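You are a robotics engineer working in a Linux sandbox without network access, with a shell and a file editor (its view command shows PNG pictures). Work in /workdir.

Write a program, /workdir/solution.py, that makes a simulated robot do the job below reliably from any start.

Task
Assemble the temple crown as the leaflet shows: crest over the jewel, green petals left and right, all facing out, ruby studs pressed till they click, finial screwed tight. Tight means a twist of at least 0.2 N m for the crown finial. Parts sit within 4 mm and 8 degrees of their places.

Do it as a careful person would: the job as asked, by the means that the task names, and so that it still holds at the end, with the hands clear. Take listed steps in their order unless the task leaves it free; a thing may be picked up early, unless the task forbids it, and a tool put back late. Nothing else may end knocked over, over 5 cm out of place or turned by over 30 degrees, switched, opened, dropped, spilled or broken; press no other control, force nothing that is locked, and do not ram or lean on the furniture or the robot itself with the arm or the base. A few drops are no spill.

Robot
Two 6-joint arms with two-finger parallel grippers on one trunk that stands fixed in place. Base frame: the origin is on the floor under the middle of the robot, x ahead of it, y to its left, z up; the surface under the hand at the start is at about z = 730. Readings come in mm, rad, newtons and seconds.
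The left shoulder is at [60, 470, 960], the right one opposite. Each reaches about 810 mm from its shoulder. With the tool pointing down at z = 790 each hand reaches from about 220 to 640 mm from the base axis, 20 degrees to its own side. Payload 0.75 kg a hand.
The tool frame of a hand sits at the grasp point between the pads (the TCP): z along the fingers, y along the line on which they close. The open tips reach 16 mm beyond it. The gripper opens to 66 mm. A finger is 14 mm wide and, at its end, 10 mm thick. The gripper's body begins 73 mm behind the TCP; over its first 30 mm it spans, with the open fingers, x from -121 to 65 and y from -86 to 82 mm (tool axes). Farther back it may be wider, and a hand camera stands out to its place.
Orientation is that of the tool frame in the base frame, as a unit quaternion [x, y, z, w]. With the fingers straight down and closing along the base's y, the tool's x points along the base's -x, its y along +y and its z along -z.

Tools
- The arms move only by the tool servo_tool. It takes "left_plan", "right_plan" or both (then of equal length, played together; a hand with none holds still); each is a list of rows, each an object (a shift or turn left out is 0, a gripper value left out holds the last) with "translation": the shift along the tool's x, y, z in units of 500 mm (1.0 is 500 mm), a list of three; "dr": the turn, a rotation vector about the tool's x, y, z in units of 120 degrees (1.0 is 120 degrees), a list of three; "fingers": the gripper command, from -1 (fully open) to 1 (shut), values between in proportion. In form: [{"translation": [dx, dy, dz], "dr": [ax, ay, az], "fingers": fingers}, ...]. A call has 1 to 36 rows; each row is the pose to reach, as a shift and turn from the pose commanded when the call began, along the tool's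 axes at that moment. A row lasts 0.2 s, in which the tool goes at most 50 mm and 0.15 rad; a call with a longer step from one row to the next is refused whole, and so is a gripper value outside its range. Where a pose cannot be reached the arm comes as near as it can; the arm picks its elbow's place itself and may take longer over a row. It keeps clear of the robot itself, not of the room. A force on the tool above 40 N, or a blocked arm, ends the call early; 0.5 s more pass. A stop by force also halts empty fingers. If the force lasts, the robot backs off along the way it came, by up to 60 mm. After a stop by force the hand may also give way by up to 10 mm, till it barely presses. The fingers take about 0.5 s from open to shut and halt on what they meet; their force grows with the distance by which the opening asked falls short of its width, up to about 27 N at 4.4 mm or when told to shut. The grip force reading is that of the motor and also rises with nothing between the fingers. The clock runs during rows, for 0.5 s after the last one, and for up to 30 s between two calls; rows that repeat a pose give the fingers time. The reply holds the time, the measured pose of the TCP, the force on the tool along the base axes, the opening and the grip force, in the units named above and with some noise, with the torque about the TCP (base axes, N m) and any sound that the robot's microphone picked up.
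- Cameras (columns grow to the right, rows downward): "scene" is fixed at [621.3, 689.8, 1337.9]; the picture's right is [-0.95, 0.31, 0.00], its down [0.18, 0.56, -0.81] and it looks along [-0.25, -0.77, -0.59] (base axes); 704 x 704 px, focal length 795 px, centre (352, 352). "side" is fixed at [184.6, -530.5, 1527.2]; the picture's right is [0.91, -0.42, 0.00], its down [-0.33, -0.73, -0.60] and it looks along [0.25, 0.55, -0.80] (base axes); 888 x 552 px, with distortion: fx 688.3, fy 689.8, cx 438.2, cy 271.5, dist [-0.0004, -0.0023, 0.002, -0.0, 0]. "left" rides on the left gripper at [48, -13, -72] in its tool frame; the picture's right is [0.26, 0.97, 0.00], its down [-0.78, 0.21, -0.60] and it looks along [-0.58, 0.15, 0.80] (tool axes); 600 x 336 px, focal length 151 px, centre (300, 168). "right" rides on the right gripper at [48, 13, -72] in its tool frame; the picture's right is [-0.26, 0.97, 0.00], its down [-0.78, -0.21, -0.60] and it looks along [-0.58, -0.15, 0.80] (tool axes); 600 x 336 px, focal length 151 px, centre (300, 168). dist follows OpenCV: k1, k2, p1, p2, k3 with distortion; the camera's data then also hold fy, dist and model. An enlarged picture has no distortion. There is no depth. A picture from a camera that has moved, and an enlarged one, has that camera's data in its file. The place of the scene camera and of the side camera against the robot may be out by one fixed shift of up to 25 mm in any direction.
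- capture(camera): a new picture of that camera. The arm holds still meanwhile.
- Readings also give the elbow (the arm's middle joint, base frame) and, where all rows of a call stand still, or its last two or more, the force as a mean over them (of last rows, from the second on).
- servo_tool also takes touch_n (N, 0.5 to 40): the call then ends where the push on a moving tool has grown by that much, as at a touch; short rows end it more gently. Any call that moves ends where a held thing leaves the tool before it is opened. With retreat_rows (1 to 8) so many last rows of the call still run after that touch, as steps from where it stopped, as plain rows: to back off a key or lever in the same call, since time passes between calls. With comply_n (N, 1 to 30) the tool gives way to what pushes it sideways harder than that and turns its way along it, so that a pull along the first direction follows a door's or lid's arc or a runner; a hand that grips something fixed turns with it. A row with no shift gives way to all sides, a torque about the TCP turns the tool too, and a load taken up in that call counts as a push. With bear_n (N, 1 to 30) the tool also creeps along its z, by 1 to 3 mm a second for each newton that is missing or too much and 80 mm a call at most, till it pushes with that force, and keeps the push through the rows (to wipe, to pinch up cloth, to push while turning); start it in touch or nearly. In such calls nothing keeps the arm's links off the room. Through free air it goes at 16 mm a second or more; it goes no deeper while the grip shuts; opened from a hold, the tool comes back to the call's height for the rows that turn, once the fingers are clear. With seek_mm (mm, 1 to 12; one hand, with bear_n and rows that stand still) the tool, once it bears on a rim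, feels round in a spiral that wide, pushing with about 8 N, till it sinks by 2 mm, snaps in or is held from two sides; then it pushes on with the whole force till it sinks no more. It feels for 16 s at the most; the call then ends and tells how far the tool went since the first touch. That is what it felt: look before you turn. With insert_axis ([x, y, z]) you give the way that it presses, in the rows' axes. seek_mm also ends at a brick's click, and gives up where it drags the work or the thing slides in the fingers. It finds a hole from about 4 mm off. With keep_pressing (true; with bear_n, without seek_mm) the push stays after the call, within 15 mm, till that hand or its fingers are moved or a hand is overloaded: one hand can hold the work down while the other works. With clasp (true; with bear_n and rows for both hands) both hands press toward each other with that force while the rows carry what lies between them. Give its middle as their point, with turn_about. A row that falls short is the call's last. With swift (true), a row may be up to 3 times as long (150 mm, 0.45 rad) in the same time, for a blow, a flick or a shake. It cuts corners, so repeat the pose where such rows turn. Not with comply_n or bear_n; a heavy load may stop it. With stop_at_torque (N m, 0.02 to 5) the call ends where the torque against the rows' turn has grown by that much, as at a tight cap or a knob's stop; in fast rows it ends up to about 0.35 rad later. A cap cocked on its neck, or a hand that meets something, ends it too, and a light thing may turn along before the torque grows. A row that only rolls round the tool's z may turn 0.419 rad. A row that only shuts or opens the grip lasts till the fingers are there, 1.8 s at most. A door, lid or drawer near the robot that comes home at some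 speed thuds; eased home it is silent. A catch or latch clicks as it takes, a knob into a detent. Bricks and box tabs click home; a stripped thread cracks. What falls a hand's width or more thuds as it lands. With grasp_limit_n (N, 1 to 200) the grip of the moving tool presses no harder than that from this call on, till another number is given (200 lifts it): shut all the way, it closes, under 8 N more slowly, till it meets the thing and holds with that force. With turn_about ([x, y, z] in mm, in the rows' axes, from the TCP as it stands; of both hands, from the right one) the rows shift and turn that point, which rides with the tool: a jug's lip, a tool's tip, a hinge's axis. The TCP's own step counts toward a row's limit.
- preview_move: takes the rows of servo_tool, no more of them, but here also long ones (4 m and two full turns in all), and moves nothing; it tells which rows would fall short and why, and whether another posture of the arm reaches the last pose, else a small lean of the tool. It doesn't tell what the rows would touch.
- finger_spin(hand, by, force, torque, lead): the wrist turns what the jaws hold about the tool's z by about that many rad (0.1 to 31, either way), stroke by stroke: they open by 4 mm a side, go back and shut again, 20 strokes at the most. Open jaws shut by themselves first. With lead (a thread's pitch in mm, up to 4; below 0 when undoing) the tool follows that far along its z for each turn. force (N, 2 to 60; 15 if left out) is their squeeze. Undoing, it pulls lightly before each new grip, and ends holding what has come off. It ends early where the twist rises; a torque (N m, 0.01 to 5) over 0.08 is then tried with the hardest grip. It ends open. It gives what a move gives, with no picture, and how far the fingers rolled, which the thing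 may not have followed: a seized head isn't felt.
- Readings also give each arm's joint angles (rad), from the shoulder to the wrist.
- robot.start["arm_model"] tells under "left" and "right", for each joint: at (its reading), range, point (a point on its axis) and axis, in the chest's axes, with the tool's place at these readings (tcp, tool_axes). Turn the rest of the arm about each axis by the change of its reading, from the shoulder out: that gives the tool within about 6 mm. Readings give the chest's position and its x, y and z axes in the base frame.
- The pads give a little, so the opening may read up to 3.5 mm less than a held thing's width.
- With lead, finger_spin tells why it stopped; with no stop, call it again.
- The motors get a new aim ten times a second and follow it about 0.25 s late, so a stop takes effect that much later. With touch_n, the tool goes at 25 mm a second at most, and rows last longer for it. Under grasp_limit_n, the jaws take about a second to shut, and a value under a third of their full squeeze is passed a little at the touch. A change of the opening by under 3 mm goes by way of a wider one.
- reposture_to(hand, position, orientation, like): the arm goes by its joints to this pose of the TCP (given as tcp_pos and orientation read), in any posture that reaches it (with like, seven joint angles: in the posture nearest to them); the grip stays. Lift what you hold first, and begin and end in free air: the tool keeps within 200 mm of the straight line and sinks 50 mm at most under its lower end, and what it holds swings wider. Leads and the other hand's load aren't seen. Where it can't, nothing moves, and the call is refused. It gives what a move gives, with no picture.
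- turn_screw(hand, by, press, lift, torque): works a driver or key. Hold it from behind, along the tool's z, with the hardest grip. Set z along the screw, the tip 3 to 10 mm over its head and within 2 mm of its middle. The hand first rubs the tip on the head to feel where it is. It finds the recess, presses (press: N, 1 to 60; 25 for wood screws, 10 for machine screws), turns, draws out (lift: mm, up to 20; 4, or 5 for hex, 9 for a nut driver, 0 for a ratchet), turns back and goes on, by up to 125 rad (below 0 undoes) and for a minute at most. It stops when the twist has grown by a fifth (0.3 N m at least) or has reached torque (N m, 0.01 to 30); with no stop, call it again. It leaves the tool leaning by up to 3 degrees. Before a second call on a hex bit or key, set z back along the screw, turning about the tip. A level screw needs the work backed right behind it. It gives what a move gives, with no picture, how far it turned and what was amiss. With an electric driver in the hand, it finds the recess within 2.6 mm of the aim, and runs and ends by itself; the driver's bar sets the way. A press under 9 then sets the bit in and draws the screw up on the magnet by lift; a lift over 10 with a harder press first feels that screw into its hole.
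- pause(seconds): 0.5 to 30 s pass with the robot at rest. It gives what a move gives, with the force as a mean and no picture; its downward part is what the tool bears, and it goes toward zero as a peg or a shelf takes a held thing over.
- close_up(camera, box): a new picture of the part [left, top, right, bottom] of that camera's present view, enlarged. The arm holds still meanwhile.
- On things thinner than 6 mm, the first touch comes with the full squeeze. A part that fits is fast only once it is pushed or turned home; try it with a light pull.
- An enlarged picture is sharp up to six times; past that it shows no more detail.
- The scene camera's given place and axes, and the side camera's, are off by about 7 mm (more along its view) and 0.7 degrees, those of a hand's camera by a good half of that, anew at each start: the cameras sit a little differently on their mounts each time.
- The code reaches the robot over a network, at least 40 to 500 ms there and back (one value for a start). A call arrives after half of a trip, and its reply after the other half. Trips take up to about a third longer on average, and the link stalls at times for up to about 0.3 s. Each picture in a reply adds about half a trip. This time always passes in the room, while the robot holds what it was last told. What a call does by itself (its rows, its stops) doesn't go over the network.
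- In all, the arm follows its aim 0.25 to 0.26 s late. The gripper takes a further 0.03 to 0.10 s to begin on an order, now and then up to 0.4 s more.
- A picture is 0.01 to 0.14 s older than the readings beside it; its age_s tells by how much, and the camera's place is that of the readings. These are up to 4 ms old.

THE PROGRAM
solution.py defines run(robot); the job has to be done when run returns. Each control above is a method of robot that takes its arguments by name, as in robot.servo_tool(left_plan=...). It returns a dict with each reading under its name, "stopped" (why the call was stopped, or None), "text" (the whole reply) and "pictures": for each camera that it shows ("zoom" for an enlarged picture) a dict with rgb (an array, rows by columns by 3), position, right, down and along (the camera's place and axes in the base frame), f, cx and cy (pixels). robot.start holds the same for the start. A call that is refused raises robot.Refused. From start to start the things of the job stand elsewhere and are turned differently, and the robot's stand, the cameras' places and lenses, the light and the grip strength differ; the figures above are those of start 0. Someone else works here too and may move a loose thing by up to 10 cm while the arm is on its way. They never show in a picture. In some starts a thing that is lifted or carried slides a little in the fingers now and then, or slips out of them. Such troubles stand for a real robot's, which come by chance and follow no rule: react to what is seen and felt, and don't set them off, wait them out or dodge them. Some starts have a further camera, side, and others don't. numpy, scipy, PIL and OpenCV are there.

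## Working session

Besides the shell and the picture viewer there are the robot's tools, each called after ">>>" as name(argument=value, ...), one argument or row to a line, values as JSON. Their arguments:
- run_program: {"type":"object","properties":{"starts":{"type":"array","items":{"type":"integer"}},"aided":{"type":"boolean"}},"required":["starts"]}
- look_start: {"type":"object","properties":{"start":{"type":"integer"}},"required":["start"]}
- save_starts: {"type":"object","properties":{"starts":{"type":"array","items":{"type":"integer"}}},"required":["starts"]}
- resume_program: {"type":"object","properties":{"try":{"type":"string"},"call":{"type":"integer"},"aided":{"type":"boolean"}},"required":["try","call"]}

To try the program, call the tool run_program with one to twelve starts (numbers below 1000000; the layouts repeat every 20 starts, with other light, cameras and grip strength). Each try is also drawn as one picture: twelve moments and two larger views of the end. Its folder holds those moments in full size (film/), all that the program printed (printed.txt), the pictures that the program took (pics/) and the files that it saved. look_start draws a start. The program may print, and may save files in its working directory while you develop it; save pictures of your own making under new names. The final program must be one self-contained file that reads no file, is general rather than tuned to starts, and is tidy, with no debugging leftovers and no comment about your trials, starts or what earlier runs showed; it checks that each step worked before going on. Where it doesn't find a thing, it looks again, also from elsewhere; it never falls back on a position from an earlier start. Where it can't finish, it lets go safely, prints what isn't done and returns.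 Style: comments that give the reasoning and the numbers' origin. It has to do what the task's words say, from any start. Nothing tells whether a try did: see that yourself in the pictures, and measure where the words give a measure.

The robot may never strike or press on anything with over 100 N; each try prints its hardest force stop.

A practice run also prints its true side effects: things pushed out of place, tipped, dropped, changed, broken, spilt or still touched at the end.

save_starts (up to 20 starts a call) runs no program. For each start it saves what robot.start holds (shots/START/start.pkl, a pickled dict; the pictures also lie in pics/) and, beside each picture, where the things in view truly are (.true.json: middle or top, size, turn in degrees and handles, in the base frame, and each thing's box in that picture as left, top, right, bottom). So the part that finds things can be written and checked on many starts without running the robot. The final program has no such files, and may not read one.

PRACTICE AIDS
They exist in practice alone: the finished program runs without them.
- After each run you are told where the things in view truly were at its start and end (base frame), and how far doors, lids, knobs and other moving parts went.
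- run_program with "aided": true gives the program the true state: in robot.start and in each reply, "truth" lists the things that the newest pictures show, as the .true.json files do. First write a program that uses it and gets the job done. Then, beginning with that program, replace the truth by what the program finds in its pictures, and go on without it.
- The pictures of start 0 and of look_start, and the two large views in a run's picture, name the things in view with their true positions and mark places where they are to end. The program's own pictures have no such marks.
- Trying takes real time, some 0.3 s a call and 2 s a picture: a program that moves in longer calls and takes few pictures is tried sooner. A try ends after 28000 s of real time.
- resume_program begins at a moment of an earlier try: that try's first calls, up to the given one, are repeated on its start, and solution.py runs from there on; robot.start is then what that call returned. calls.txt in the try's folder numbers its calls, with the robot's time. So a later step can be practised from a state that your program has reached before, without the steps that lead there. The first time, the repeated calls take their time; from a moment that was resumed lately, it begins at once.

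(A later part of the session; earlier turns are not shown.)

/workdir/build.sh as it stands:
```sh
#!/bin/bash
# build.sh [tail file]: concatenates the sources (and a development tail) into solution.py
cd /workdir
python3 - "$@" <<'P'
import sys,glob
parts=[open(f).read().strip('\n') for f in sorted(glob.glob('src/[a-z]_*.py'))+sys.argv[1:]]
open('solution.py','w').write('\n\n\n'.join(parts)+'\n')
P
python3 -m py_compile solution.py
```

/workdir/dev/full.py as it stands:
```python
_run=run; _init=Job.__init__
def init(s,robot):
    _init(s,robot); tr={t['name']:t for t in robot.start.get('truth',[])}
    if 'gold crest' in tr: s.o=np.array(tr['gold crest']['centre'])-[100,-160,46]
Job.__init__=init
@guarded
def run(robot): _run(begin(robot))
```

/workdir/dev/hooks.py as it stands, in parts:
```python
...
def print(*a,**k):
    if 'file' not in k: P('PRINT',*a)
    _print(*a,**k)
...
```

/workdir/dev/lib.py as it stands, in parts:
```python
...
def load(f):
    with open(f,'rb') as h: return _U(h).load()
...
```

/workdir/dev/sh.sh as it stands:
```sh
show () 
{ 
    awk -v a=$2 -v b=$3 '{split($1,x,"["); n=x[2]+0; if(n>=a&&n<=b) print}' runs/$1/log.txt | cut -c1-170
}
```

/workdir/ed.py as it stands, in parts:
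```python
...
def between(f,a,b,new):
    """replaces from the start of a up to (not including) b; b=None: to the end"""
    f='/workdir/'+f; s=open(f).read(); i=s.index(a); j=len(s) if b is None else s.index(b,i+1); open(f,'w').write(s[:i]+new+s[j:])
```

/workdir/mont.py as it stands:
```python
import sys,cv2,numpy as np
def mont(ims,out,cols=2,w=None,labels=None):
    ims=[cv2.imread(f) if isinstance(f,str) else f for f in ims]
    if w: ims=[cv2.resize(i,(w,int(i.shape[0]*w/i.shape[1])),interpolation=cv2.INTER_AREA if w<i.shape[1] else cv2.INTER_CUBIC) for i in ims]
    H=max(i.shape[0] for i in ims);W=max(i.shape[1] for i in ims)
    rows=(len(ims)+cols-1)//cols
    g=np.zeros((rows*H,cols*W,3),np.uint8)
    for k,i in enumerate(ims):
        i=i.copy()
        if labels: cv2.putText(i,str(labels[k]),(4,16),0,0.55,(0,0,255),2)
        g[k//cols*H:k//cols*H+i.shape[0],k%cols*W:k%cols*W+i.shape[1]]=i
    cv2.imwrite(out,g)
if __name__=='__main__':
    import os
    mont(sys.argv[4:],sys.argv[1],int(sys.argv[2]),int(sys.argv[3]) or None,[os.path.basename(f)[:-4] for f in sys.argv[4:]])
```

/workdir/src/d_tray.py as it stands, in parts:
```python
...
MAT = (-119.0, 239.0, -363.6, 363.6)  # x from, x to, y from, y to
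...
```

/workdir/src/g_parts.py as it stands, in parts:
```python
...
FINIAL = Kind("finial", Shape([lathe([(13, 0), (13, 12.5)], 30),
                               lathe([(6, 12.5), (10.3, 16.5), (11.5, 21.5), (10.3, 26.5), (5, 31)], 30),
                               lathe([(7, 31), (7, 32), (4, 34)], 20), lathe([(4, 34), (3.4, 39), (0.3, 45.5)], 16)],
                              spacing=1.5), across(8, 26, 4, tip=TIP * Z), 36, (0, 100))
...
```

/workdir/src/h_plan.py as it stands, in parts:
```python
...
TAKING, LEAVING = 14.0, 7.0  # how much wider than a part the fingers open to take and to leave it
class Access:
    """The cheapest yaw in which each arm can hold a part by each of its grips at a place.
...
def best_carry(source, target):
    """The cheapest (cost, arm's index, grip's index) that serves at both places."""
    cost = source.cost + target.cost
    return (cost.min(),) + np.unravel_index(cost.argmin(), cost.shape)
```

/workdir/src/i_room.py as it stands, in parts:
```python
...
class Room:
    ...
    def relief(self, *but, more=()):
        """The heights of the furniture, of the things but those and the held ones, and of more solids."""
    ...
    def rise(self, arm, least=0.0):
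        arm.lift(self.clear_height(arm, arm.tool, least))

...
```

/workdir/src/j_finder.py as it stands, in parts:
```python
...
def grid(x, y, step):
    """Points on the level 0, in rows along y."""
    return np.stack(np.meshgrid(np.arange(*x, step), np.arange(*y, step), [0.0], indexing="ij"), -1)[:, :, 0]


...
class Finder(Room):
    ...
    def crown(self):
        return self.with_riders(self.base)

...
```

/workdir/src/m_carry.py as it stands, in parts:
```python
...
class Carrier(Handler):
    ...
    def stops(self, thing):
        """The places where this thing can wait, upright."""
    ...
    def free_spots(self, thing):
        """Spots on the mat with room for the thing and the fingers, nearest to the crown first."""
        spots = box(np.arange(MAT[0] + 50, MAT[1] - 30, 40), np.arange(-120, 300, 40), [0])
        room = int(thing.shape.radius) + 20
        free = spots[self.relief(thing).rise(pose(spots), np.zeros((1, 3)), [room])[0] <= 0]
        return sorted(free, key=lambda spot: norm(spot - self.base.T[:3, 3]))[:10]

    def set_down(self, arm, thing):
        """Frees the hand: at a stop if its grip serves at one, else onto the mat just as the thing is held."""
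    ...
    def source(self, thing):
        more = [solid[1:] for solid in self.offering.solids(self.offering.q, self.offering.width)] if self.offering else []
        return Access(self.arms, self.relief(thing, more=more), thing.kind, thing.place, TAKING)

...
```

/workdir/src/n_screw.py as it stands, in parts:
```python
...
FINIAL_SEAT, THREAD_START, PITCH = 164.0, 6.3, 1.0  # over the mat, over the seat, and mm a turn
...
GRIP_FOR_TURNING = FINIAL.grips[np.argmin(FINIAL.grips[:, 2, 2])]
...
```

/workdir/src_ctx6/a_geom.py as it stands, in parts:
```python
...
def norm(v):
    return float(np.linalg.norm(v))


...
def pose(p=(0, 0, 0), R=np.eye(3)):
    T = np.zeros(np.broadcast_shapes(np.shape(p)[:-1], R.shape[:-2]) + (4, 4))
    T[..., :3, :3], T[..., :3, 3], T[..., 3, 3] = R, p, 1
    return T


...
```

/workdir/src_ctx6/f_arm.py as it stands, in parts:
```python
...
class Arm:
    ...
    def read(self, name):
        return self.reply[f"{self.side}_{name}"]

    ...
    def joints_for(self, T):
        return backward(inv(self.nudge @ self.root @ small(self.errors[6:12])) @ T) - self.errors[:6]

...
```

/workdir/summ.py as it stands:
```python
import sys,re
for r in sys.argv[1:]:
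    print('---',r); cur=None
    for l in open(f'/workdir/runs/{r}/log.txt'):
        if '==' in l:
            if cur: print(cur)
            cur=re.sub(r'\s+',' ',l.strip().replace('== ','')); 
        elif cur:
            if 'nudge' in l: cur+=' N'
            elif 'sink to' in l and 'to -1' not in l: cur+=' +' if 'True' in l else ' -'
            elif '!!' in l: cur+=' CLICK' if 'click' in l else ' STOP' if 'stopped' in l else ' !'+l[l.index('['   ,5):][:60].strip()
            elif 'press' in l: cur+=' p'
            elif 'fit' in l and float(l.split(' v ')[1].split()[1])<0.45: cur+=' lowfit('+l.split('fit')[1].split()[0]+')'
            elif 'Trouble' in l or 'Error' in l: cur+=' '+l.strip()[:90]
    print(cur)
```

```bash
cd /workdir && cat > t30.py <<'E'
exec(open('dev/off.py').read())
import glob
fs=sorted(glob.glob('/tmp/m_start8/ck_*.pkl'),key=lambda f:int(f.split('_')[-1][:-4]))
for f in [fs[-1]]+sorted(glob.glob('runs/019*/ck_*.pkl'))+sorted(glob.glob('runs/018*/ck_*.pkl'))[:2]:
    try:
        class _U2(_U):
            def find_class(s,m,n):
                try: return super().find_class(m,n)
                except Exception: return type(n,(),{})
        J=load(f)
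    except Exception as e:
        print(f,'ERR',e); continue
    if isinstance(J,tuple): J=J[0]
    for A in J.arms:
        out=[]
        for dz in (0,7,32):
            T=pose(FINIAL_SEAT*Z+dz*Z)@GRIP_FOR_TURNING
            q=A.joints_for(T); out.append('%.2f'%q[2])
        print(f[-28:],A.side,A.root[:3,3],out,np.round(A.errors[:6]*1e3),np.round(A.errors[6:9]))
E
python3 t30.py
```

```text
/tmp/m_start8/ck_665.pkl left [-344.1  507.5  214.8] ['0.20', '0.20', '0.20'] [0. 0. 0. 0. 0. 0.] [0. 0. 0.]
/tmp/m_start8/ck_665.pkl right [-337.8 -432.4  214.8] ['0.85', '0.83', '0.73'] [0. 0. 0. 0. 0. 0.] [0. 0. 0.]
runs/019_start1/ck_214.pkl left [-276.3  438.1  214.9] ['1.07', '1.05', '0.98'] [ -7.  -1.  -6.  50.  31. -48.] [-4.  4. -2.]
runs/019_start1/ck_214.pkl right [-271.6 -501.9  214.9] ['0.59', '0.55', '0.34'] [  6.   0.  -3. -54. -25.   5.] [-17.  11.  -1.]
runs/019_start1/ck_37.pkl left [-276.3  438.1  214.9] ['1.07', '1.05', '0.98'] [ -7.  -1.  -6.  50.  31. -48.] [-4.  4. -2.]
runs/019_start1/ck_37.pkl right [-271.6 -501.9  214.9] ['0.59', '0.55', '0.34'] [  6.   0.  -3. -54. -25.   5.] [-17.  11.  -1.]
runs/019_start10/ck_231.pkl left [-287.6  537.3  215.1] ['0.20', '0.20', '0.20'] [ 10.   2.   2. -33.  -7.  37.] [ 5. 10. -2.]
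runs/019_start10/ck_231.pkl right [-295.1 -402.7  215.1] ['1.31', '1.30', '1.24'] [  9.   9.  -5. -46. -15.   5.] [ 7. 12. -4.]
runs/019_start10/ck_37.pkl left [-287.6  537.3  215.1] ['0.20', '0.20', '0.20'] [ 10.   2.   2. -33.  -7.  37.] [ 5. 10. -2.]
runs/019_start10/ck_37.pkl right [-295.1 -402.7  215.1] ['1.31', '1.30', '1.24'] [  9.   9.  -5. -46. -15.   5.] [ 7. 12. -4.]
runs/019_start14/ck_191.pkl left [-328.4  455.4  215. ] ['0.74', '0.72', '0.60'] [  5.  -0.  -4. -30.  -9.  -9.] [-7. -8. -1.]
runs/019_start14/ck_191.pkl right [-329.1 -484.6  215. ] ['0.19', '0.19', '0.19'] [ -2.   7.  11.  30.  -4. -13.] [ -0. -12.   4.]
runs/019_start14/ck_37.pkl left [-328.4  455.4  215. ] ['0.74', '0.72', '0.60'] [  5.  -0.  -4. -30.  -9.  -9.] [-7. -8. -1.]
runs/019_start14/ck_37.pkl right [-329.1 -484.6  215. ] ['0.19', '0.19', '0.19'] [ -2.   7.  11.  30.  -4. -13.] [ -0. -12.   4.]
runs/019_start17/ck_243.pkl left [-327.2  502.6  215.2] ['0.20', '0.20', '0.20'] [ 13.   1.   1. -97.  -8. -39.] [-7. -2.  2.]
runs/019_start17/ck_243.pkl right [-321.4 -437.4  215.2] ['0.82', '0.80', '0.70'] [  4.   2.  -4. -56.  15.  -0.] [-10.  -3.  -2.]
runs/019_start17/ck_37.pkl left [-327.2  502.6  215.2] ['0.20', '0.20', '0.20'] [ 13.   1.   1. -97.  -8. -39.] [-7. -2.  2.]
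runs/019_start17/ck_37.pkl right [-321.4 -437.4  215.2] ['0.82', '0.80', '0.70'] [  4.   2.  -4. -56.  15.  -0.] [-10.  -3.  -2.]
runs/019_start3/ck_270.pkl left [-286.7  455.1  215. ] ['1.02', '1.01', '0.93'] [  6.  -0.   2. -39.   1.  18.] [ 5. -7.  2.]
runs/019_start3/ck_270.pkl right [-284.3 -484.9  215. ] ['0.57', '0.54', '0.31'] [  2.   2.   4. -25. -42. -18.] [-4. -7. -0.]
runs/019_start3/ck_37.pkl left [-286.7  455.1  215. ] ['1.02', '1.01', '0.93'] [  6.  -0.   2. -39.   1.  18.] [ 5. -7.  2.]
runs/019_start3/ck_37.pkl right [-284.3 -484.9  215. ] ['0.57', '0.54', '0.31'] [  2.   2.   4. -25. -42. -18.] [-4. -7. -0.]
runs/019_start8/ck_207.pkl left [-344.1  507.6  214.8] ['0.19', '0.19', '0.19'] [ -4.   6.   4.   6. -23.  45.] [  8. -11.   2.]
runs/019_start8/ck_207.pkl right [-337.8 -432.4  214.8] ['0.79', '0.76', '0.65'] [  9.   5.  -5. -82. -22.  12.] [ 0. -7. -5.]
runs/019_start8/ck_38.pkl left [-344.1  507.6  214.8] ['0.19', '0.19', '0.19'] [ -4.   6.   4.   6. -23.  45.] [  8. -11.   2.]
runs/019_start8/ck_38.pkl right [-337.8 -432.4  214.8] ['0.79', '0.76', '0.65'] [  9.   5.  -5. -82. -22.  12.] [ 0. -7. -5.]
runs/018_start1/ck_390.pkl left [-276.3  438.1  214.9] ['1.06', '1.05', '0.98'] [-11.  -5.  -4.  57.  27. -57.] [-2.  6. -0.]
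runs/018_start1/ck_390.pkl right [-271.6 -501.9  214.9] ['0.59', '0.55', '0.34'] [  5.   5.  -5. -54. -25.   4.] [-17.  11.  -0.]
```

```bash
cd /workdir && cat > t30.py <<'E'
exec(open('dev/off.py').read())
J=load('/tmp/m_start8/ck_665.pkl')
fin=[t for t in J.things if t.kind is FINIAL][0]
target=J.steps[-2][1]
rel=J.relief(fin)
goal=Access(J.arms,rel,FINIAL,target,LEAVING)
print('goal',goal.cost.min(1))
src=J.source(fin); print('src',src.cost.min(1))
for p in J.stops(fin):
    a=Access(J.arms,rel,FINIAL,p,TAKING); print(p.T[:3,3],a.cost.min(1),best_carry(src,a)[0],best_carry(a,goal)[0])
E
python3 t30.py
```

```text
goal [inf 0.4]
src [0.9 inf]
[ 11. 120.   0.] [-0.1  inf] 1.212863004073585 inf
[-29. 120.   0.] [-0.1  3.2] 1.2024686762784427 inf
[ 51. 120.   0.] [-0.1  inf] 1.2253823755698865 inf
[-69. 120.   0.] [-0.1  0.8] 1.1929264729075748 inf
[ 91. 120.   0.] [ 0. inf] 1.240635812734214 inf
[ 11. 160.   0.] [-0.1  5.4] 1.2088791377437484 inf
[-29. 160.   0.] [-0.1  3.2] 1.1927691134014107 inf
[ 51. 160.   0.] [-0.1  inf] 1.2211243903696594 inf
[-69. 160.   0.] [-0.2  0.9] 1.1809070640076391 inf
[131. 120.   0.] [0.3 inf] 1.3517629793885289 inf
```

```bash
cd /workdir && python3 - <<'E'
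from ed import *
between('src/m_carry.py','    def free_spots(self, thing):','    def set_down(self','''    def free_spots(self, thing):
        """Spots on the mat with room for the thing and the fingers, all round the crown."""
        spots = grid((MAT[0] + 25, MAT[1] - 25), (-300, 300), 10.0).reshape(-1, 3)
        room = int(max(thing.shape.high[:2]) + 22)
        spots = spots[self.relief(thing).rise(pose(spots), np.zeros((1, 3)), [room])[0] <= 0]
        chosen = []
        for spot in sorted(spots, key=lambda spot: norm(spot - self.base.T[:3, 3])):
            if len(chosen) < 14 and all(norm(spot - other) > 45 for other in chosen):
                chosen.append(spot)
        return chosen

''')
E
cat ed.py; time python3 t30.py
```

```text
def sub(f,a,b,n=1):
    f='/workdir/'+f; s=open(f).read(); assert a in s,(f,a); open(f,'w').write(s.replace(a,b) if n==0 else s.replace(a,b,n))
def between(f,a,b,new):
    """replaces from the start of a up to (not including) b; b=None: to the end"""
    f='/workdir/'+f; s=open(f).read(); i=s.index(a); j=len(s) if b is None else s.index(b,i+1); open(f,'w').write(s[:i]+new+s[j:])
goal [inf 0.4]
src [0.9 inf]
[ 56. -80.   0.] [ inf -0.1] inf inf
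[56. 80.  0.] [0.2 inf] 1.250162793141973 inf
[-84. -50.   0.] [ 0.6 -0. ] 1.4554168158762892 8.25477134492016
[-84.  50.   0.] [-0.  0.] 1.2166987298923204 8.483226514838469
[ -4. 100.   0.] [-0.1  inf] 1.2163400237846353 inf
[-44. -90.   0.] [ inf -0.1] inf 8.261585104389505
[-54.  90.   0.] [-0.1  1.1] 1.2074267845983548 inf
[ 36. 130.   0.] [-0.1  inf] 1.2237885510087718 inf
[ -94. -100.    0.] [ 2.7 -0.1] 3.545593516803074 0.2669492193814799
[-34. 140.   0.] [-0.1  3.4] 1.2022214385399228 inf
[ 96. 110.   0.] [0.1 inf] 1.2596538330523661 inf
[-94. 120.   0.] [-0.1  0.3] 1.1869088010933688 inf
[  6. 170.   0.] [-0.1 10.6] 1.1994621781765384 inf
[ 136. -110.    0.] [inf  0.] inf 1.5402087247963316
real	0m2.655s
user	0m2.326s
sys	0m0.328s
```

```bash
cd /workdir && ./build.sh dev/lib.py dev/hooks.py dev/full.py
```

```text
(no output)
```

>>> run_program(
  starts=[0,1,5,8,14,10],
  aided=true,
)

```text
start 0: the program ran to its end; ended at 950 s after 638 calls; force stops 0; side effects: tc band tipped; picture: runs/020_start0/film.png
truly, at the start (base frame, mm): red petal middle [342.0, -176.0, 780.0], turned -90.0 degrees; green petal middle [342.0, -246.0, 780.0], turned -90.0 degrees; red petal middle [342.0, -316.0, 780.0], turned -90.0 degrees; red petal middle [412.0, -176.0, 780.0], turned -90.0 degrees; red petal middle [412.0, -246.0, 780.0], turned -90.0 degrees; green petal middle [412.0, -316.0, 780.0], turned -90.0 degrees; gold crest middle [492.0, -186.0, 791.0], turned -90.0 degrees; halo middle [567.0, -301.0, 828.0], turned -90.0 degrees; wide tier middle [447.0, 105.0, 773.0], turned -7.0 degrees; round tier middle [314.0, 336.0, 761.0], turned 153.0 degrees; beaded ring middle [535.0, 222.0, 751.0], turned 102.0 degrees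; small tier middle [493.0, 327.0, 758.0], turned 6.0 degrees; ruby stud middle [522.0, 24.0, 760.0], turned -90.0 degrees; ruby stud middle [522.0, -26.0, 760.0], turned -90.0 degrees; ruby stud middle [522.0, -76.0, 760.0], turned -90.0 degrees; ruby stud middle [572.0, 24.0, 760.0], turned -90.0 degrees
truly, at the end (base frame, mm): red petal middle [466.0, -4.0, 747.0], turned 83.0 degrees; green petal middle [422.0, -8.0, 750.0], turned -72.0 degrees; red petal middle [431.0, 123.0, 747.0], turned 33.0 degrees; red petal middle [389.0, -26.0, 750.0], turned 31.0 degrees; red petal middle [482.0, 182.0, 753.0], turned 30.0 degrees; green petal middle [457.0, 154.0, 762.0], turned 53.0 degrees; gold crest middle [521.0, 189.0, 757.0], turned 19.0 degrees; halo middle [567.0, -301.0, 828.0], turned -90.0 degrees; wide tier middle [512.0, 146.0, 790.0], turned -136.0 degrees; round tier middle [314.0, 336.0, 761.0], turned 153.0 degrees; beaded ring middle [540.0, 223.0, 751.0], turned 103.0 degrees; small tier middle [493.0, 327.0, 758.0], turned 5.0 degrees; ruby stud middle [523.0, 24.0, 760.0], turned -89.0 degrees; ruby stud middle [552.0, -87.0, 751.0], turned 41.0 degrees; ruby stud middle [534.0, 150.0, 762.0], turned 18.0 degrees; ruby stud middle [572.0, 24.0, 760.0], turned -90.0 degrees
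Trouble with the ruby stud: the base isn't where it was.
Trouble with the ruby stud: the base is nowhere to be seen.
Trouble with the ruby stud: the base is nowhere to be seen.
Trouble with the ruby stud: the base is nowhere to be seen.
Trouble with the ruby stud: the base is nowhere to be seen.
Trouble with the ruby stud: the base is nowhere to be seen.
Not finished: the ruby stud isn't on after 6 attempts.  Still to be put on: ruby stud, ruby stud, ruby stud, ruby stud, ruby stud, round tier, beaded ring, small tier, finial, halo.

start 1: the program ran to its end; ended at 2018 s after 1125 calls; force stops 1, the hardest at 41 N; side effects: none; picture: runs/020_start1/film.png
truly, at the start (base frame, mm): red petal middle [292.0, -126.0, 780.0], turned -90.0 degrees; green petal middle [292.0, -196.0, 780.0], turned -90.0 degrees; red petal middle [292.0, -266.0, 780.0], turned -90.0 degrees; red petal middle [362.0, -126.0, 780.0], turned -90.0 degrees; red petal middle [362.0, -196.0, 780.0], turned -90.0 degrees; green petal middle [362.0, -266.0, 780.0], turned -90.0 degrees; gold crest middle [442.0, -136.0, 791.0], turned -90.0 degrees; halo middle [517.0, -251.0, 828.0], turned -90.0 degrees; wide tier middle [347.0, 150.0, 773.0], turned 173.0 degrees; round tier middle [412.0, 263.0, 761.0], turned 126.0 degrees; beaded ring middle [491.0, 304.0, 751.0], turned -68.0 degrees; small tier middle [429.0, 443.0, 743.0], turned -76.0 degrees; ruby stud middle [472.0, 74.0, 760.0], turned -90.0 degrees; ruby stud middle [472.0, 24.0, 760.0], turned -90.0 degrees; ruby stud middle [472.0, -26.0, 760.0], turned -90.0 degrees; ruby stud middle [522.0, 74.0, 760.0], turned -90.0 degrees
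truly, at the end (base frame, mm): red petal middle [349.0, 100.0, 796.0], turned 157.0 degrees; green petal middle [347.0, 4.0, 796.0], turned 22.0 degrees; red petal middle [280.0, 73.0, 796.0], turned -113.0 degrees; red petal middle [375.0, 31.0, 796.0], turned 66.0 degrees; green petal middle [309.0, 100.0, 796.0], turned -158.0 degrees; gold crest middle [279.0, 32.0, 807.0], turned -68.0 degrees; halo middle [517.0, -251.0, 828.0], turned -90.0 degrees; wide tier middle [327.0, 51.0, 809.0], turned 179.0 degrees; round tier middle [328.0, 52.0, 853.0], turned -134.0 degrees; beaded ring middle [327.0, 52.0, 875.0], turned -79.0 degrees; small tier middle [328.0, 51.0, 895.0], turned 166.0 degrees; ruby stud middle [311.0, 23.0, 822.0], turned 2.0 degrees; ruby stud middle [344.0, 80.0, 822.0], turned -152.0 degrees; ruby stud middle [344.0, 22.0, 822.0], turned -10.0 degrees; ruby stud middle [311.0, 80.0, 822.0], turned -110.0 degrees; ruby stud middle [294.0, 51.0, 822.0], turned 116.0 degrees
Trouble with the ruby stud: the ruby stud sits askew in the fingers.
Trouble with the finial: the base isn't where it was.
Trouble with the finial: the finial is on the spindle, but not tight.
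Trouble with the finial: the finial is on the spindle, but not tight.
Trouble with the finial: the finial is on the spindle, but not tight.
Trouble with the finial: the finial is on the spindle, but not tight.
Trouble with the finial: the finial is on the spindle, but not tight.
Not finished: the finial isn't on after 6 attempts.  Still to be put on: finial, halo.

start 5: the program ran to its end; ended at 2626 s after 1734 calls; force stops 1, the hardest at 41 N; side effects: none; picture: runs/020_start5/film.png
truly, at the start (base frame, mm): red petal middle [292.0, -226.0, 780.0], turned -90.0 degrees; green petal middle [292.0, -296.0, 780.0], turned -90.0 degrees; red petal middle [292.0, -366.0, 780.0], turned -90.0 degrees; red petal middle [362.0, -226.0, 780.0], turned -90.0 degrees; red petal middle [362.0, -296.0, 780.0], turned -90.0 degrees; green petal middle [362.0, -366.0, 780.0], turned -90.0 degrees; gold crest middle [442.0, -236.0, 791.0], turned -90.0 degrees; halo middle [517.0, -351.0, 828.0], turned -90.0 degrees; wide tier middle [315.0, 70.0, 773.0], turned -140.0 degrees; round tier middle [402.0, 324.0, 746.0], turned -165.0 degrees; beaded ring middle [400.0, 243.0, 751.0], turned -79.0 degrees; small tier middle [539.0, 180.0, 758.0], turned 70.0 degrees; ruby stud middle [472.0, -26.0, 760.0], turned -90.0 degrees; ruby stud middle [472.0, -76.0, 760.0], turned -90.0 degrees; ruby stud middle [472.0, -126.0, 760.0], turned -90.0 degrees; ruby stud middle [522.0, -26.0, 760.0], turned -90.0 degrees
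truly, at the end (base frame, mm): red petal middle [380.0, -115.0, 800.0], turned -26.0 degrees; green petal middle [419.0, -117.0, 804.0], turned 19.0 degrees; red petal middle [355.0, -45.0, 798.0], turned -116.0 degrees; red petal middle [448.0, -91.0, 808.0], turned 64.0 degrees; red petal middle [425.0, -21.0, 805.0], turned 154.0 degrees; green petal middle [385.0, -19.0, 801.0], turned -161.0 degrees; gold crest middle [351.0, -86.0, 808.0], turned -71.0 degrees; halo middle [516.0, -352.0, 828.0], turned -90.0 degrees; wide tier middle [402.0, -69.0, 815.0], turned -75.0 degrees; round tier middle [397.0, -69.0, 859.0], turned 60.0 degrees; beaded ring middle [395.0, -69.0, 881.0], turned 78.0 degrees; small tier middle [392.0, -68.0, 901.0], turned -112.0 degrees; ruby stud middle [409.0, -100.0, 829.0], turned -33.0 degrees; ruby stud middle [377.0, -92.0, 826.0], turned -99.0 degrees; ruby stud middle [392.0, -37.0, 827.0], turned 154.0 degrees; ruby stud middle [424.0, -45.0, 831.0], turned 84.0 degrees
Trouble with the ruby stud: the right hand was stopped on its way down.
Trouble with the small tier: the base isn't where it was.
Trouble with the finial: the base isn't where it was.
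Trouble with the finial: the base is nowhere to be seen.
Trouble with the finial: the base is nowhere to be seen.
Trouble with the finial: the base is nowhere to be seen.
Trouble with the finial: the base is nowhere to be seen.
Trouble with the finial: the base is nowhere to be seen.
Not finished: the finial isn't on after 6 attempts.  Still to be put on: finial, halo.

start 8: the program ran to its end; ended at 952 s after 614 calls; force stops 0; side effects: none; picture: runs/020_start8/film.png
truly, at the start (base frame, mm): red petal middle [342.0, -176.0, 780.0], turned -90.0 degrees; green petal middle [342.0, -246.0, 780.0], turned -90.0 degrees; red petal middle [342.0, -316.0, 780.0], turned -90.0 degrees; red petal middle [412.0, -176.0, 780.0], turned -90.0 degrees; red petal middle [412.0, -246.0, 780.0], turned -90.0 degrees; green petal middle [412.0, -316.0, 780.0], turned -90.0 degrees; gold crest middle [492.0, -186.0, 791.0], turned -90.0 degrees; halo middle [567.0, -301.0, 828.0], turned -90.0 degrees; wide tier middle [339.0, 146.0, 773.0], turned -64.0 degrees; round tier middle [523.0, 336.0, 761.0], turned -169.0 degrees; beaded ring middle [427.0, 362.0, 744.0], turned -147.0 degrees; small tier middle [395.0, 258.0, 758.0], turned 2.0 degrees; ruby stud middle [522.0, 24.0, 760.0], turned -90.0 degrees; ruby stud middle [522.0, -26.0, 760.0], turned -90.0 degrees; ruby stud middle [522.0, -76.0, 760.0], turned -90.0 degrees; ruby stud middle [572.0, 24.0, 760.0], turned -90.0 degrees
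truly, at the end (base frame, mm): red petal middle [355.0, -63.0, 796.0], turned -45.0 degrees; green petal middle [392.0, -79.0, 796.0], turned 0.0 degrees; red petal middle [429.0, -63.0, 796.0], turned 45.0 degrees; red petal middle [355.0, 10.0, 796.0], turned -135.0 degrees; red petal middle [428.0, 10.0, 796.0], turned 135.0 degrees; green petal middle [391.0, 25.0, 796.0], turned -180.0 degrees; gold crest middle [340.0, -27.0, 807.0], turned -90.0 degrees; halo middle [567.0, -301.0, 828.0], turned -90.0 degrees; wide tier middle [392.0, -26.0, 809.0], turned -29.0 degrees; round tier middle [523.0, 336.0, 761.0], turned -169.0 degrees; beaded ring middle [427.0, 362.0, 744.0], turned -147.0 degrees; small tier middle [395.0, 258.0, 758.0], turned 2.0 degrees; ruby stud middle [391.0, 6.0, 822.0], turned -143.0 degrees; ruby stud middle [522.0, -26.0, 760.0], turned -90.0 degrees; ruby stud middle [363.0, -11.0, 822.0], turned -146.0 degrees; ruby stud middle [572.0, 24.0, 760.0], turned -90.0 degrees
Trouble with the ruby stud: the base isn't where it was.
Trouble with the ruby stud: the ruby stud doesn't click.
Trouble with the ruby stud: the ruby stud doesn't click.
Trouble with the ruby stud: the ruby stud doesn't click.
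Trouble with the ruby stud: the ruby stud doesn't click.
Trouble with the ruby stud: the ruby stud doesn't click.
Not finished: the ruby stud isn't on after 6 attempts.  Still to be put on: ruby stud, ruby stud, ruby stud, ruby stud, ruby stud, round tier, beaded ring, small tier, finial, halo.

start 14: the program ran to its end; ended at 1328 s after 865 calls; force stops 0; side effects: none; picture: runs/020_start14/film.png
truly, at the start (base frame, mm): red petal middle [342.0, -126.0, 780.0], turned -90.0 degrees; green petal middle [342.0, -196.0, 780.0], turned -90.0 degrees; red petal middle [342.0, -266.0, 780.0], turned -90.0 degrees; red petal middle [412.0, -126.0, 780.0], turned -90.0 degrees; red petal middle [412.0, -196.0, 780.0], turned -90.0 degrees; green petal middle [412.0, -266.0, 780.0], turned -90.0 degrees; gold crest middle [492.0, -136.0, 791.0], turned -90.0 degrees; halo middle [567.0, -251.0, 828.0], turned -90.0 degrees; wide tier middle [381.0, 284.0, 773.0], turned -105.0 degrees; round tier middle [423.0, 476.0, 746.0], turned -153.0 degrees; beaded ring middle [583.0, 235.0, 751.0], turned 116.0 degrees; small tier middle [299.0, 380.0, 758.0], turned -93.0 degrees; ruby stud middle [522.0, 74.0, 760.0], turned -90.0 degrees; ruby stud middle [522.0, 24.0, 760.0], turned -90.0 degrees; ruby stud middle [522.0, -26.0, 760.0], turned -90.0 degrees; ruby stud middle [572.0, 74.0, 760.0], turned -90.0 degrees
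truly, at the end (base frame, mm): red petal middle [427.0, 63.0, 796.0], turned 135.0 degrees; green petal middle [390.0, -25.0, 796.0], turned 0.0 degrees; red petal middle [354.0, -10.0, 796.0], turned -45.0 degrees; red petal middle [353.0, 64.0, 796.0], turned -135.0 degrees; red petal middle [427.0, -10.0, 796.0], turned 45.0 degrees; green petal middle [390.0, 79.0, 796.0], turned 180.0 degrees; gold crest middle [338.0, 26.0, 807.0], turned -90.0 degrees; halo middle [567.0, -251.0, 828.0], turned -90.0 degrees; wide tier middle [391.0, 26.0, 809.0], turned 88.0 degrees; round tier middle [423.0, 476.0, 746.0], turned -153.0 degrees; beaded ring middle [583.0, 235.0, 751.0], turned 116.0 degrees; small tier middle [299.0, 380.0, 758.0], turned -93.0 degrees; ruby stud middle [391.0, 59.0, 822.0], turned -161.0 degrees; ruby stud middle [362.0, 44.0, 822.0], turned -101.0 degrees; ruby stud middle [361.0, 11.0, 822.0], turned -127.0 degrees; ruby stud middle [420.0, 42.0, 822.0], turned 170.0 degrees
Trouble with the ruby stud: the base isn't where it was.
Trouble with the ruby stud: the ruby stud doesn't click.
Trouble with the ruby stud: the ruby stud doesn't click.
Trouble with the ruby stud: the ruby stud doesn't click.
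Trouble with the ruby stud: the ruby stud doesn't click.
Trouble with the ruby stud: the ruby stud doesn't click.
Not finished: the ruby stud isn't on after 6 attempts.  Still to be put on: ruby stud, round tier, beaded ring, small tier, finial, halo.

start 10: the program ran to its end; ended at 1851 s after 1220 calls; force stops 0; side effects: none; picture: runs/020_start10/film.png
truly, at the start (base frame, mm): red petal middle [292.0, -226.0, 780.0], turned -90.0 degrees; green petal middle [292.0, -296.0, 780.0], turned -90.0 degrees; red petal middle [292.0, -366.0, 780.0], turned -90.0 degrees; red petal middle [362.0, -226.0, 780.0], turned -90.0 degrees; red petal middle [362.0, -296.0, 780.0], turned -90.0 degrees; green petal middle [362.0, -366.0, 780.0], turned -90.0 degrees; gold crest middle [442.0, -236.0, 791.0], turned -90.0 degrees; halo middle [517.0, -351.0, 828.0], turned -90.0 degrees; wide tier middle [377.0, 315.0, 769.0], turned -92.0 degrees; round tier middle [280.0, 207.0, 761.0], turned -174.0 degrees; beaded ring middle [552.0, 167.0, 751.0], turned 94.0 degrees; small tier middle [418.0, 160.0, 758.0], turned 71.0 degrees; ruby stud middle [472.0, -26.0, 760.0], turned -90.0 degrees; ruby stud middle [472.0, -76.0, 760.0], turned -90.0 degrees; ruby stud middle [472.0, -126.0, 760.0], turned -90.0 degrees; ruby stud middle [522.0, -26.0, 760.0], turned -90.0 degrees
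truly, at the end (base frame, mm): red petal middle [300.0, -109.0, 796.0], turned -51.0 degrees; green petal middle [334.0, -128.0, 796.0], turned -6.0 degrees; red petal middle [307.0, -36.0, 796.0], turned -140.0 degrees; red petal middle [373.0, -116.0, 796.0], turned 39.0 degrees; red petal middle [380.0, -44.0, 796.0], turned 130.0 degrees; green petal middle [345.0, -25.0, 796.0], turned 174.0 degrees; gold crest middle [288.0, -71.0, 807.0], turned -96.0 degrees; halo middle [392.0, -81.0, 844.0], turned 84.0 degrees; wide tier middle [340.0, -76.0, 809.0], turned 88.0 degrees; round tier middle [340.0, -76.0, 853.0], turned 69.0 degrees; beaded ring middle [340.0, -76.0, 875.0], turned 34.0 degrees; small tier middle [340.0, -76.0, 895.0], turned 111.0 degrees; ruby stud middle [341.0, -43.0, 822.0], turned -98.0 degrees; ruby stud middle [310.0, -91.0, 822.0], turned -101.0 degrees; ruby stud middle [312.0, -58.0, 822.0], turned -146.0 degrees; ruby stud middle [369.0, -60.0, 822.0], turned 67.0 degrees
The crown is assembled.
```

```bash
cd /workdir; python3 summ.py 020_start0 020_start8 | cut -c1-200
```

```text
--- 020_start0
[81 214] crest [ 100. -160. 20.] -> [-52. 0. 36.] R 2.2 lean -23 + + p
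[119 260] red petal [ -50. -290. 20.] -> [51.5 -0.1 35.8] R 7.7 lean -30 + + p
[154 308] red petal [51.4 -0.2 35.8] -> [36.1 36.6 35.8] L 1.1 lean 30 - N + p + p
[200 358] red petal [ 20. -220. 20.] -> [-37.2 36.2 35.8] R 4.2 lean 23 + + p
[240 407] red petal [ -50. -150. 20.] -> [ 36.3 -37.4 35.9] R 1.4 lean 30 + + p
[280 454] red petal [ 20. -150. 20.] -> [-37.7 -37.7 35.6] R 0.6 lean 30 - N + p
[322 496] green petal [ 20. -290. 20.] -> [-0.8 50.7 35.6] R 0.7 lean -30 - N + p
[366 553] green petal [ -50. -220. 20.] -> [ -1.5 -52.2 35.8] R 0.6 lean -30 - N + p
[406 602] wide tier [ 55.1 130.8 0.2] -> [-1. -0.6 35.3] L 0.7 lean 30 + + p
[455 672] ruby stud [130. -50. 12.] -> [-28.4 15. 74.2] R 2.4 lean 23 - N + !['heard: snap'] + p
[509 742] ruby stud [130. 0. 12.] -> [-28.4 -18.9 74. ] R 2.5 lean 23 - N - N lowfit(base) [601 845] PRINT Trouble with the ruby stud: the base isn't where it was. + + p lowfit(base) [623 865] PRINT T
--- 020_start8
[77 206] crest [ 100. -160. 20.] -> [-52. 0. 36.] R 2.2 lean -23 + + p + p
[116 254] red petal [ 20. -220. 20.] -> [-1. 52.4 36.1] R 7.2 lean -23 + + p
[150 305] red petal [-1.1 52.1 36. ] -> [35.9 37.6 36. ] L 0.9 lean 30 + + p + p
[191 358] red petal [ 20. -150. 20.] -> [-38.1 36.3 35.7] R 2.3 lean 23 + - p
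[227 406] red petal [ -50. -290. 20.] -> [ 36.6 -35.8 35.9] R 1.9 lean 30 + + p
[262 452] red petal [ -50. -150. 20.] -> [-36. -37.7 35.5] R 0.7 lean 30 + - p
[302 495] green petal [ 20. -290. 20.] -> [-1.8 52.4 35.8] R 0.7 lean -30 + + p
[339 554] green petal [ -50. -220. 20.] -> [ 0.8 -52.1 35.6] R 0.6 lean -30 + + p + p
[375 600] wide tier [-53.3 172.4 0.5] -> [-0.6 -0.2 36. ] L 0.6 lean 30 + + p + p
[424 673] ruby stud [130. 50. 12.] -> [-1.2 33.2 74.2] L 0.9 lean -30 + + !['heard: snap'] p + p
[464 732] ruby stud [130. -50. 12.] -> [-29.6 15.6 73.8] R 2.4 lean 15 lowfit(ruby) + + !['heard: snap'] p [505 791] PRINT Trouble with the ruby stud: the base isn't where it was. - [529 845] PRINT Tr
```

View /workdir/runs/020_start10/film.png

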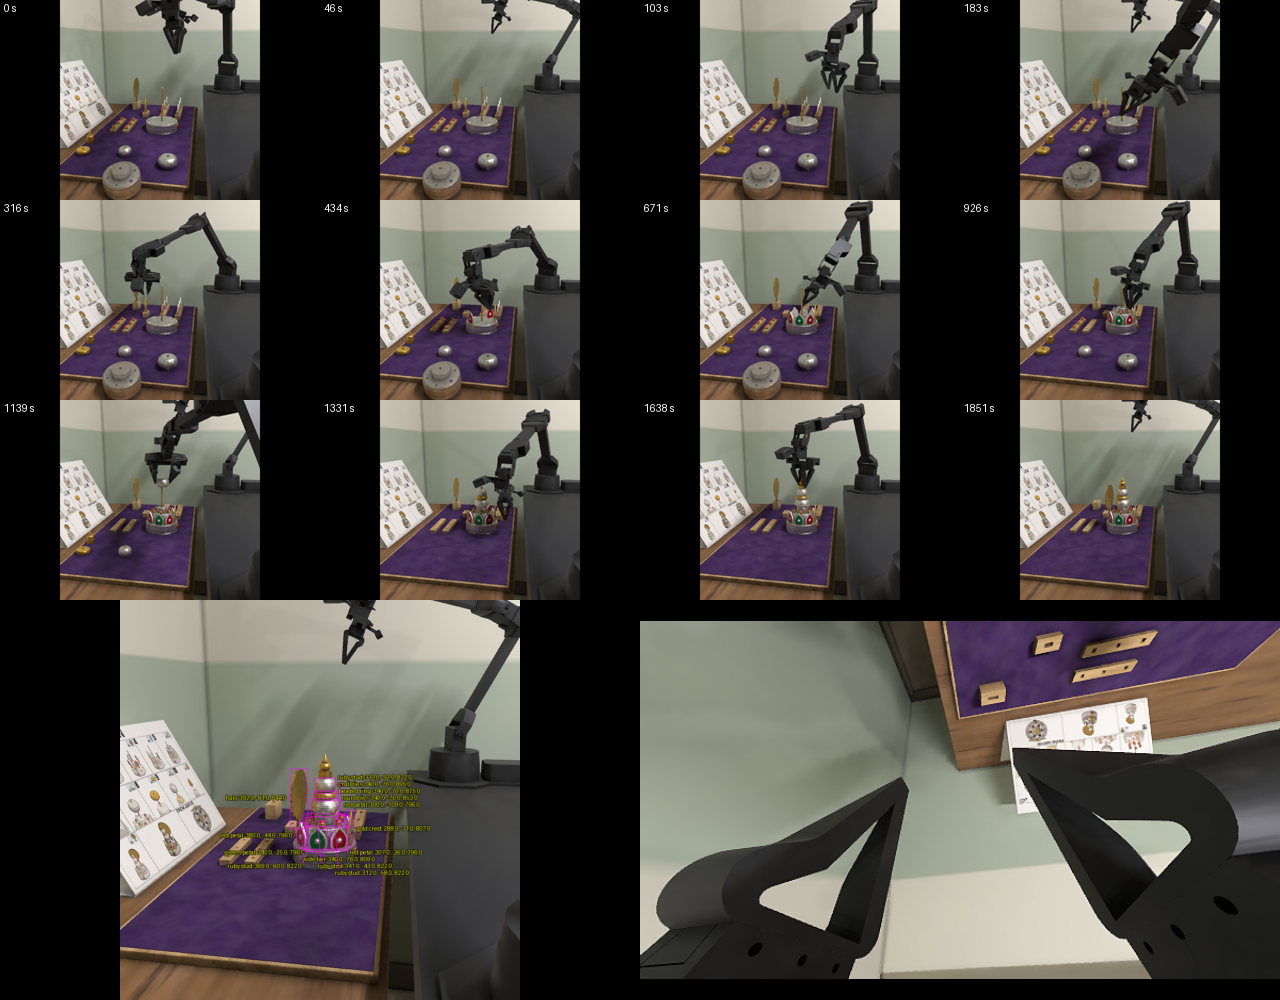

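```bash
cd /workdir && for s in 0 1 5 8 10 14; do echo "start $s: $(grep DONE runs/020_start$s/log.txt | tail -1 | sed 's/.*cpu/cpu/') pics $(ls runs/020_start$s/pics | grep -c png) calls $(wc -l < runs/020_start$s/calls.txt)"; ls -l --time-style=full-iso runs/020_start$s/ | awk '{print $7,$9}' | sort | sed -n '2p;$p'; done; head -5 runs/020_start10/calls.txt; awk '{print $2}' runs/020_start10/calls.txt | sort | uniq -c | sort -rn | head; du -sh runs; df -h /workdir | tail -1
```

```text
start 0: cpu 166 pics 164 calls 638
00:00:00.000000000 calls.txt
13:55:27.202918371 film
start 1: cpu 347 pics 273 calls 1125
00:00:00.000000000 calls.txt
14:27:16.315016703 film
start 5: cpu 302 pics 260 calls 1734
00:00:00.000000000 calls.txt
15:21:11.655183343 film
start 8: cpu 148 pics 142 calls 614
00:00:00.000000000 calls.txt
13:51:02.166904720 film
start 10: cpu 487 pics 301 calls 1220
00:00:00.000000000 calls.txt
14:28:46.199021332 film
start 14: cpu 244 pics 210 calls 865
00:00:00.000000000 calls.txt
14:04:18.430945733 film
1 9.2 s servo_tool
2 11.7 s servo_tool
3 11.7 s close_up
4 13.0 s close_up
5 15.9 s servo_tool
      2 992.8
      2 989.5
      2 962.1
      2 959.1
      2 949.4
      2 933.9
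      2 894.8
      2 891.6
      2 89.4
      2 859.2
7.9G	runs
/dev/vda        252G   13G   69G  16% /
```

```bash
cd /workdir && source dev/sh.sh; show 020_start0 509 602; ls runs/020_start0/film
```

```text
[509 742]   fit base 2 v 1466 0.53 [ 0.2 -0.  -0.1] [ 0.1 -0.1  0.2]
[509 742]   fit wide tier 2 v 651 0.72 [0.  0.1 0.1] [-0.1  0.1  1.6]
[509 742]   verdict ruby stud 213 0.69
[509 742] DONE ruby stud truth [([363.0, -12.0, 822.0], -131.0, 0)] model [363.  -11.9 822.1] base [-0.2 -1.9] -1.1 cpu 166
[509 742] checkpoint 509 
[509 742] == ruby stud [130.   0.  12.] -> [-28.4 -18.9  74. ] R 2.5 lean 23
[512 756]   verdict ruby stud 77 0.49
[516 760]   verdict ruby stud 91 0.58
[520 763]   descend [-1.8 -1.3 16.5] -> [0.3 0.2 0.2] in 4 turn [ 0.5 -0.1  0.3]
[521 764]   grip 0 w 11.3 f 27.0 moved [-0.2 -0.4 -0.9]
[531 777]   fit base 2 v 1209 0.57 [ 0.1 -0.2 -0.2] [-0.  -0.  -0.1]
[531 777]   fit wide tier 2 v 567 0.69 [0.1 0.3 0.3] [-0.   0.1  0.4]
[531 777]   fit ruby stud 2 v 68 0.73 [-0.7  0.1  0.6] [-0.3 -3.8  0. ]
[556 800]   descend [-1.8 -2.3 19. ] -> [ 1.1  0.9 11.3] in 25 turn [0.4 0.2 0.2]
[556 800]   sink to 3 False [ 1.1  0.9 11.3] in 0 F [1.3, 4.3, 29.3]
[557 803]    nudge 5 [ 1.2  0.7 11.3] F [0.7, 2.5, 29.3] w 11.4
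[587 829]   descend [-11.7 -13.8  22.9] -> [ 1.8  0.2 11.7] in 25 turn [ 0.4 -0.8 -0.5]
[587 829]   sink to 3 False [ 1.8  0.2 11.7] in 0 F [5.9, -10.2, 29.9]
[588 832]    nudge 5 [ 1.4  0.5 11.7] F [5.7, -8.4, 30.9] w 11.3
[601 845]   fit base 2 v 308 0.15 [ 7.9 -6.5 -0. ] [ 0.  -0.   3.4]
[601 845] PRINT Trouble with the ruby stud: the base isn't where it was.
00_0s.png
01_30s.png
02_79s.png
03_105s.png
04_150s.png
05_209s.png
06_306s.png
07_387s.png
08_483s.png
09_595s.png
10_816s.png
11_950s.png
```

```bash
cd /workdir && sed -n 30,80p dev/off.py; ls runs/020_start0/pics | tail -30 | tr '\n' ' '; ls runs/020_start0/*.pkl | tail -12 | tr '\n' ' '
```

```text
            try: out.append(pickle.load(h))
            except EOFError: return out
def plot(series,size=(1700,150),lim=None,labels=()):
    """series: list of panels; each a list of (y array, colour)"""
    ims=[]
    for k,panel in enumerate(series):
        im=np.full((size[1],size[0],3),255,np.uint8); lo=min(np.min(y) for y,c in panel); hi=max(np.max(y) for y,c in panel)
        if lim: lo,hi=lim[k] if isinstance(lim,list) else lim
        f=lambda v:(size[1]-5-(v-lo)/(hi-lo+1e-9)*(size[1]-10))
        for g in range(int(lo//5*5),int(hi)+1,5): cv2.line(im,(0,int(f(g))),(size[0],int(f(g))),(120,)*3 if g==0 else (225,)*3)
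        for y,c in panel:
            pts=np.c_[np.linspace(5,size[0]-5,len(y)),f(np.asarray(y))].astype(np.int32); cv2.polylines(im,[pts],False,c,1,cv2.LINE_AA)
            for p in pts: cv2.circle(im,tuple(map(int,p)),2,c,-1)
        cv2.putText(im,f'{labels[k] if labels else k} {lo:.0f}..{hi:.0f}',(5,14),0,0.5,(0,0,0)); cv2.rectangle(im,(0,0),(size[0]-1,size[1]-1),(0,0,0)); ims.append(im)
    cv2.imwrite('/workdir/v/a.png',np.vstack(ims))
KINDS={k.name:k for k in (BASE,RED_PETAL,GREEN_PETAL,CREST,HALO,WIDE_TIER,ROUND_TIER,RING,SMALL_TIER,STUD,FINIAL)}
def overlay(f,size=450,zoom=1.25,fit=True,all=False,kind=None,prior=None):
    v=load(f) if isinstance(f,str) else f; name,T=v.things[0]; sh=(kind or KINDS[name]).shape; v.solids=[]
    if fit:
        ft=fit_outline([v],sh.outline,T,(8,5,3,2),belief(2,2) if prior is None else prior); T=ft.T
    m=apply(T,sh.middle); k=size/2/(sh.radius*zoom*v.f/norm(m-v.eye))
    img=draw(v,ol(sh,T,v),k,r=1.2)
    if all:
        for n,TT in v.things[1:]: img=draw(v,ol(KINDS[n].shape,TT,v),k,(255,255,0),img,1)
    im=crop(v,img,m,size//2,k).copy(); cv2.putText(im,(os.path.basename(f)[:9] if isinstance(f,str) else '')+(f' {ft.share:.2f}' if fit else ''),(3,14),0,0.5,(0,0,255)); return im
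def sheet(ims,cols,out='/workdir/v/a.png'):
    ims=list(ims); ims+=[ims[0]*0]*(-len(ims)%cols); cv2.imwrite(out,np.vstack([np.hstack(ims[i:i+cols]) for i in range(0,len(ims),cols)]))
def refine(make,x0,views,step=0.6,rounds=3,prior=None):
    """coordinate search of shape parameters; views: [(view,T)]"""
    views=[list(v) for v in views]; x=np.array(x0,float)
    def score(x,keep=False):
        sh=make(x); tot=0;n=0
        for p in views:
            v,T=p; f=fit_outline([v],sh.outline,T,(4,3,2) if keep else (2,),belief(2,2) if prior is None else prior)
            if keep: p[1]=f.T
            E=ol(sh,f.T,v); E=E[v.shows(E[:,:3],['me'])]; u,nn,ok=find_edges(v,E,3); r=((u-v.project(E[:,:3]))*nn).sum(1)
            tot+=(ok*np.exp(-r**2/2/0.8**2)).mean()
        return tot/len(views)
    for r in range(rounds):
        best=score(x,True); best=score(x)
        for i in range(len(x)):
            for s in (1,-1):
                moved=False
                while True:
                    y=x.copy(); y[i]+=s*step; sc=score(y)
                    if sc>best+1e-4: best,x,moved=sc,y,True
                    else: break
                if moved: break
        print(np.round(x,2).tolist(),round(best,3)); step*=0.55
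    return x,views
def with_fingers(f):
668_zoom.json 668_zoom.png 669_zoom.json 669_zoom.png 670_zoom.json 670_zoom.png 671_zoom.json 671_zoom.png 672_zoom.json 672_zoom.png 673_zoom.json 673_zoom.png 675_zoom.json 675_zoom.png 676_zoom.json 676_zoom.png 677_zoom.json 677_zoom.png 680_zoom.json 680_zoom.png 681_zoom.json 681_zoom.png 682_zoom.json 682_zoom.png 683_zoom.json 683_zoom.png 684_zoom.json 684_zoom.png 685_zoom.json 685_zoom.png runs/020_start0/p0429_widetier.pkl runs/020_start0/p0455_widetier.pkl runs/020_start0/p0459_rubystud.pkl runs/020_start0/p0463_rubystud.pkl runs/020_start0/p0477_rubystud.pkl runs/020_start0/p0509_rubystud.pkl runs/020_start0/p0512_rubystud.pkl runs/020_start0/p0516_rubystud.pkl runs/020_start0/p0531_rubystud.pkl runs/020_start0/p0601_rubystud.pkl runs/020_start0/p0611_rubystud.pkl runs/020_start0/trace.pkl 
```

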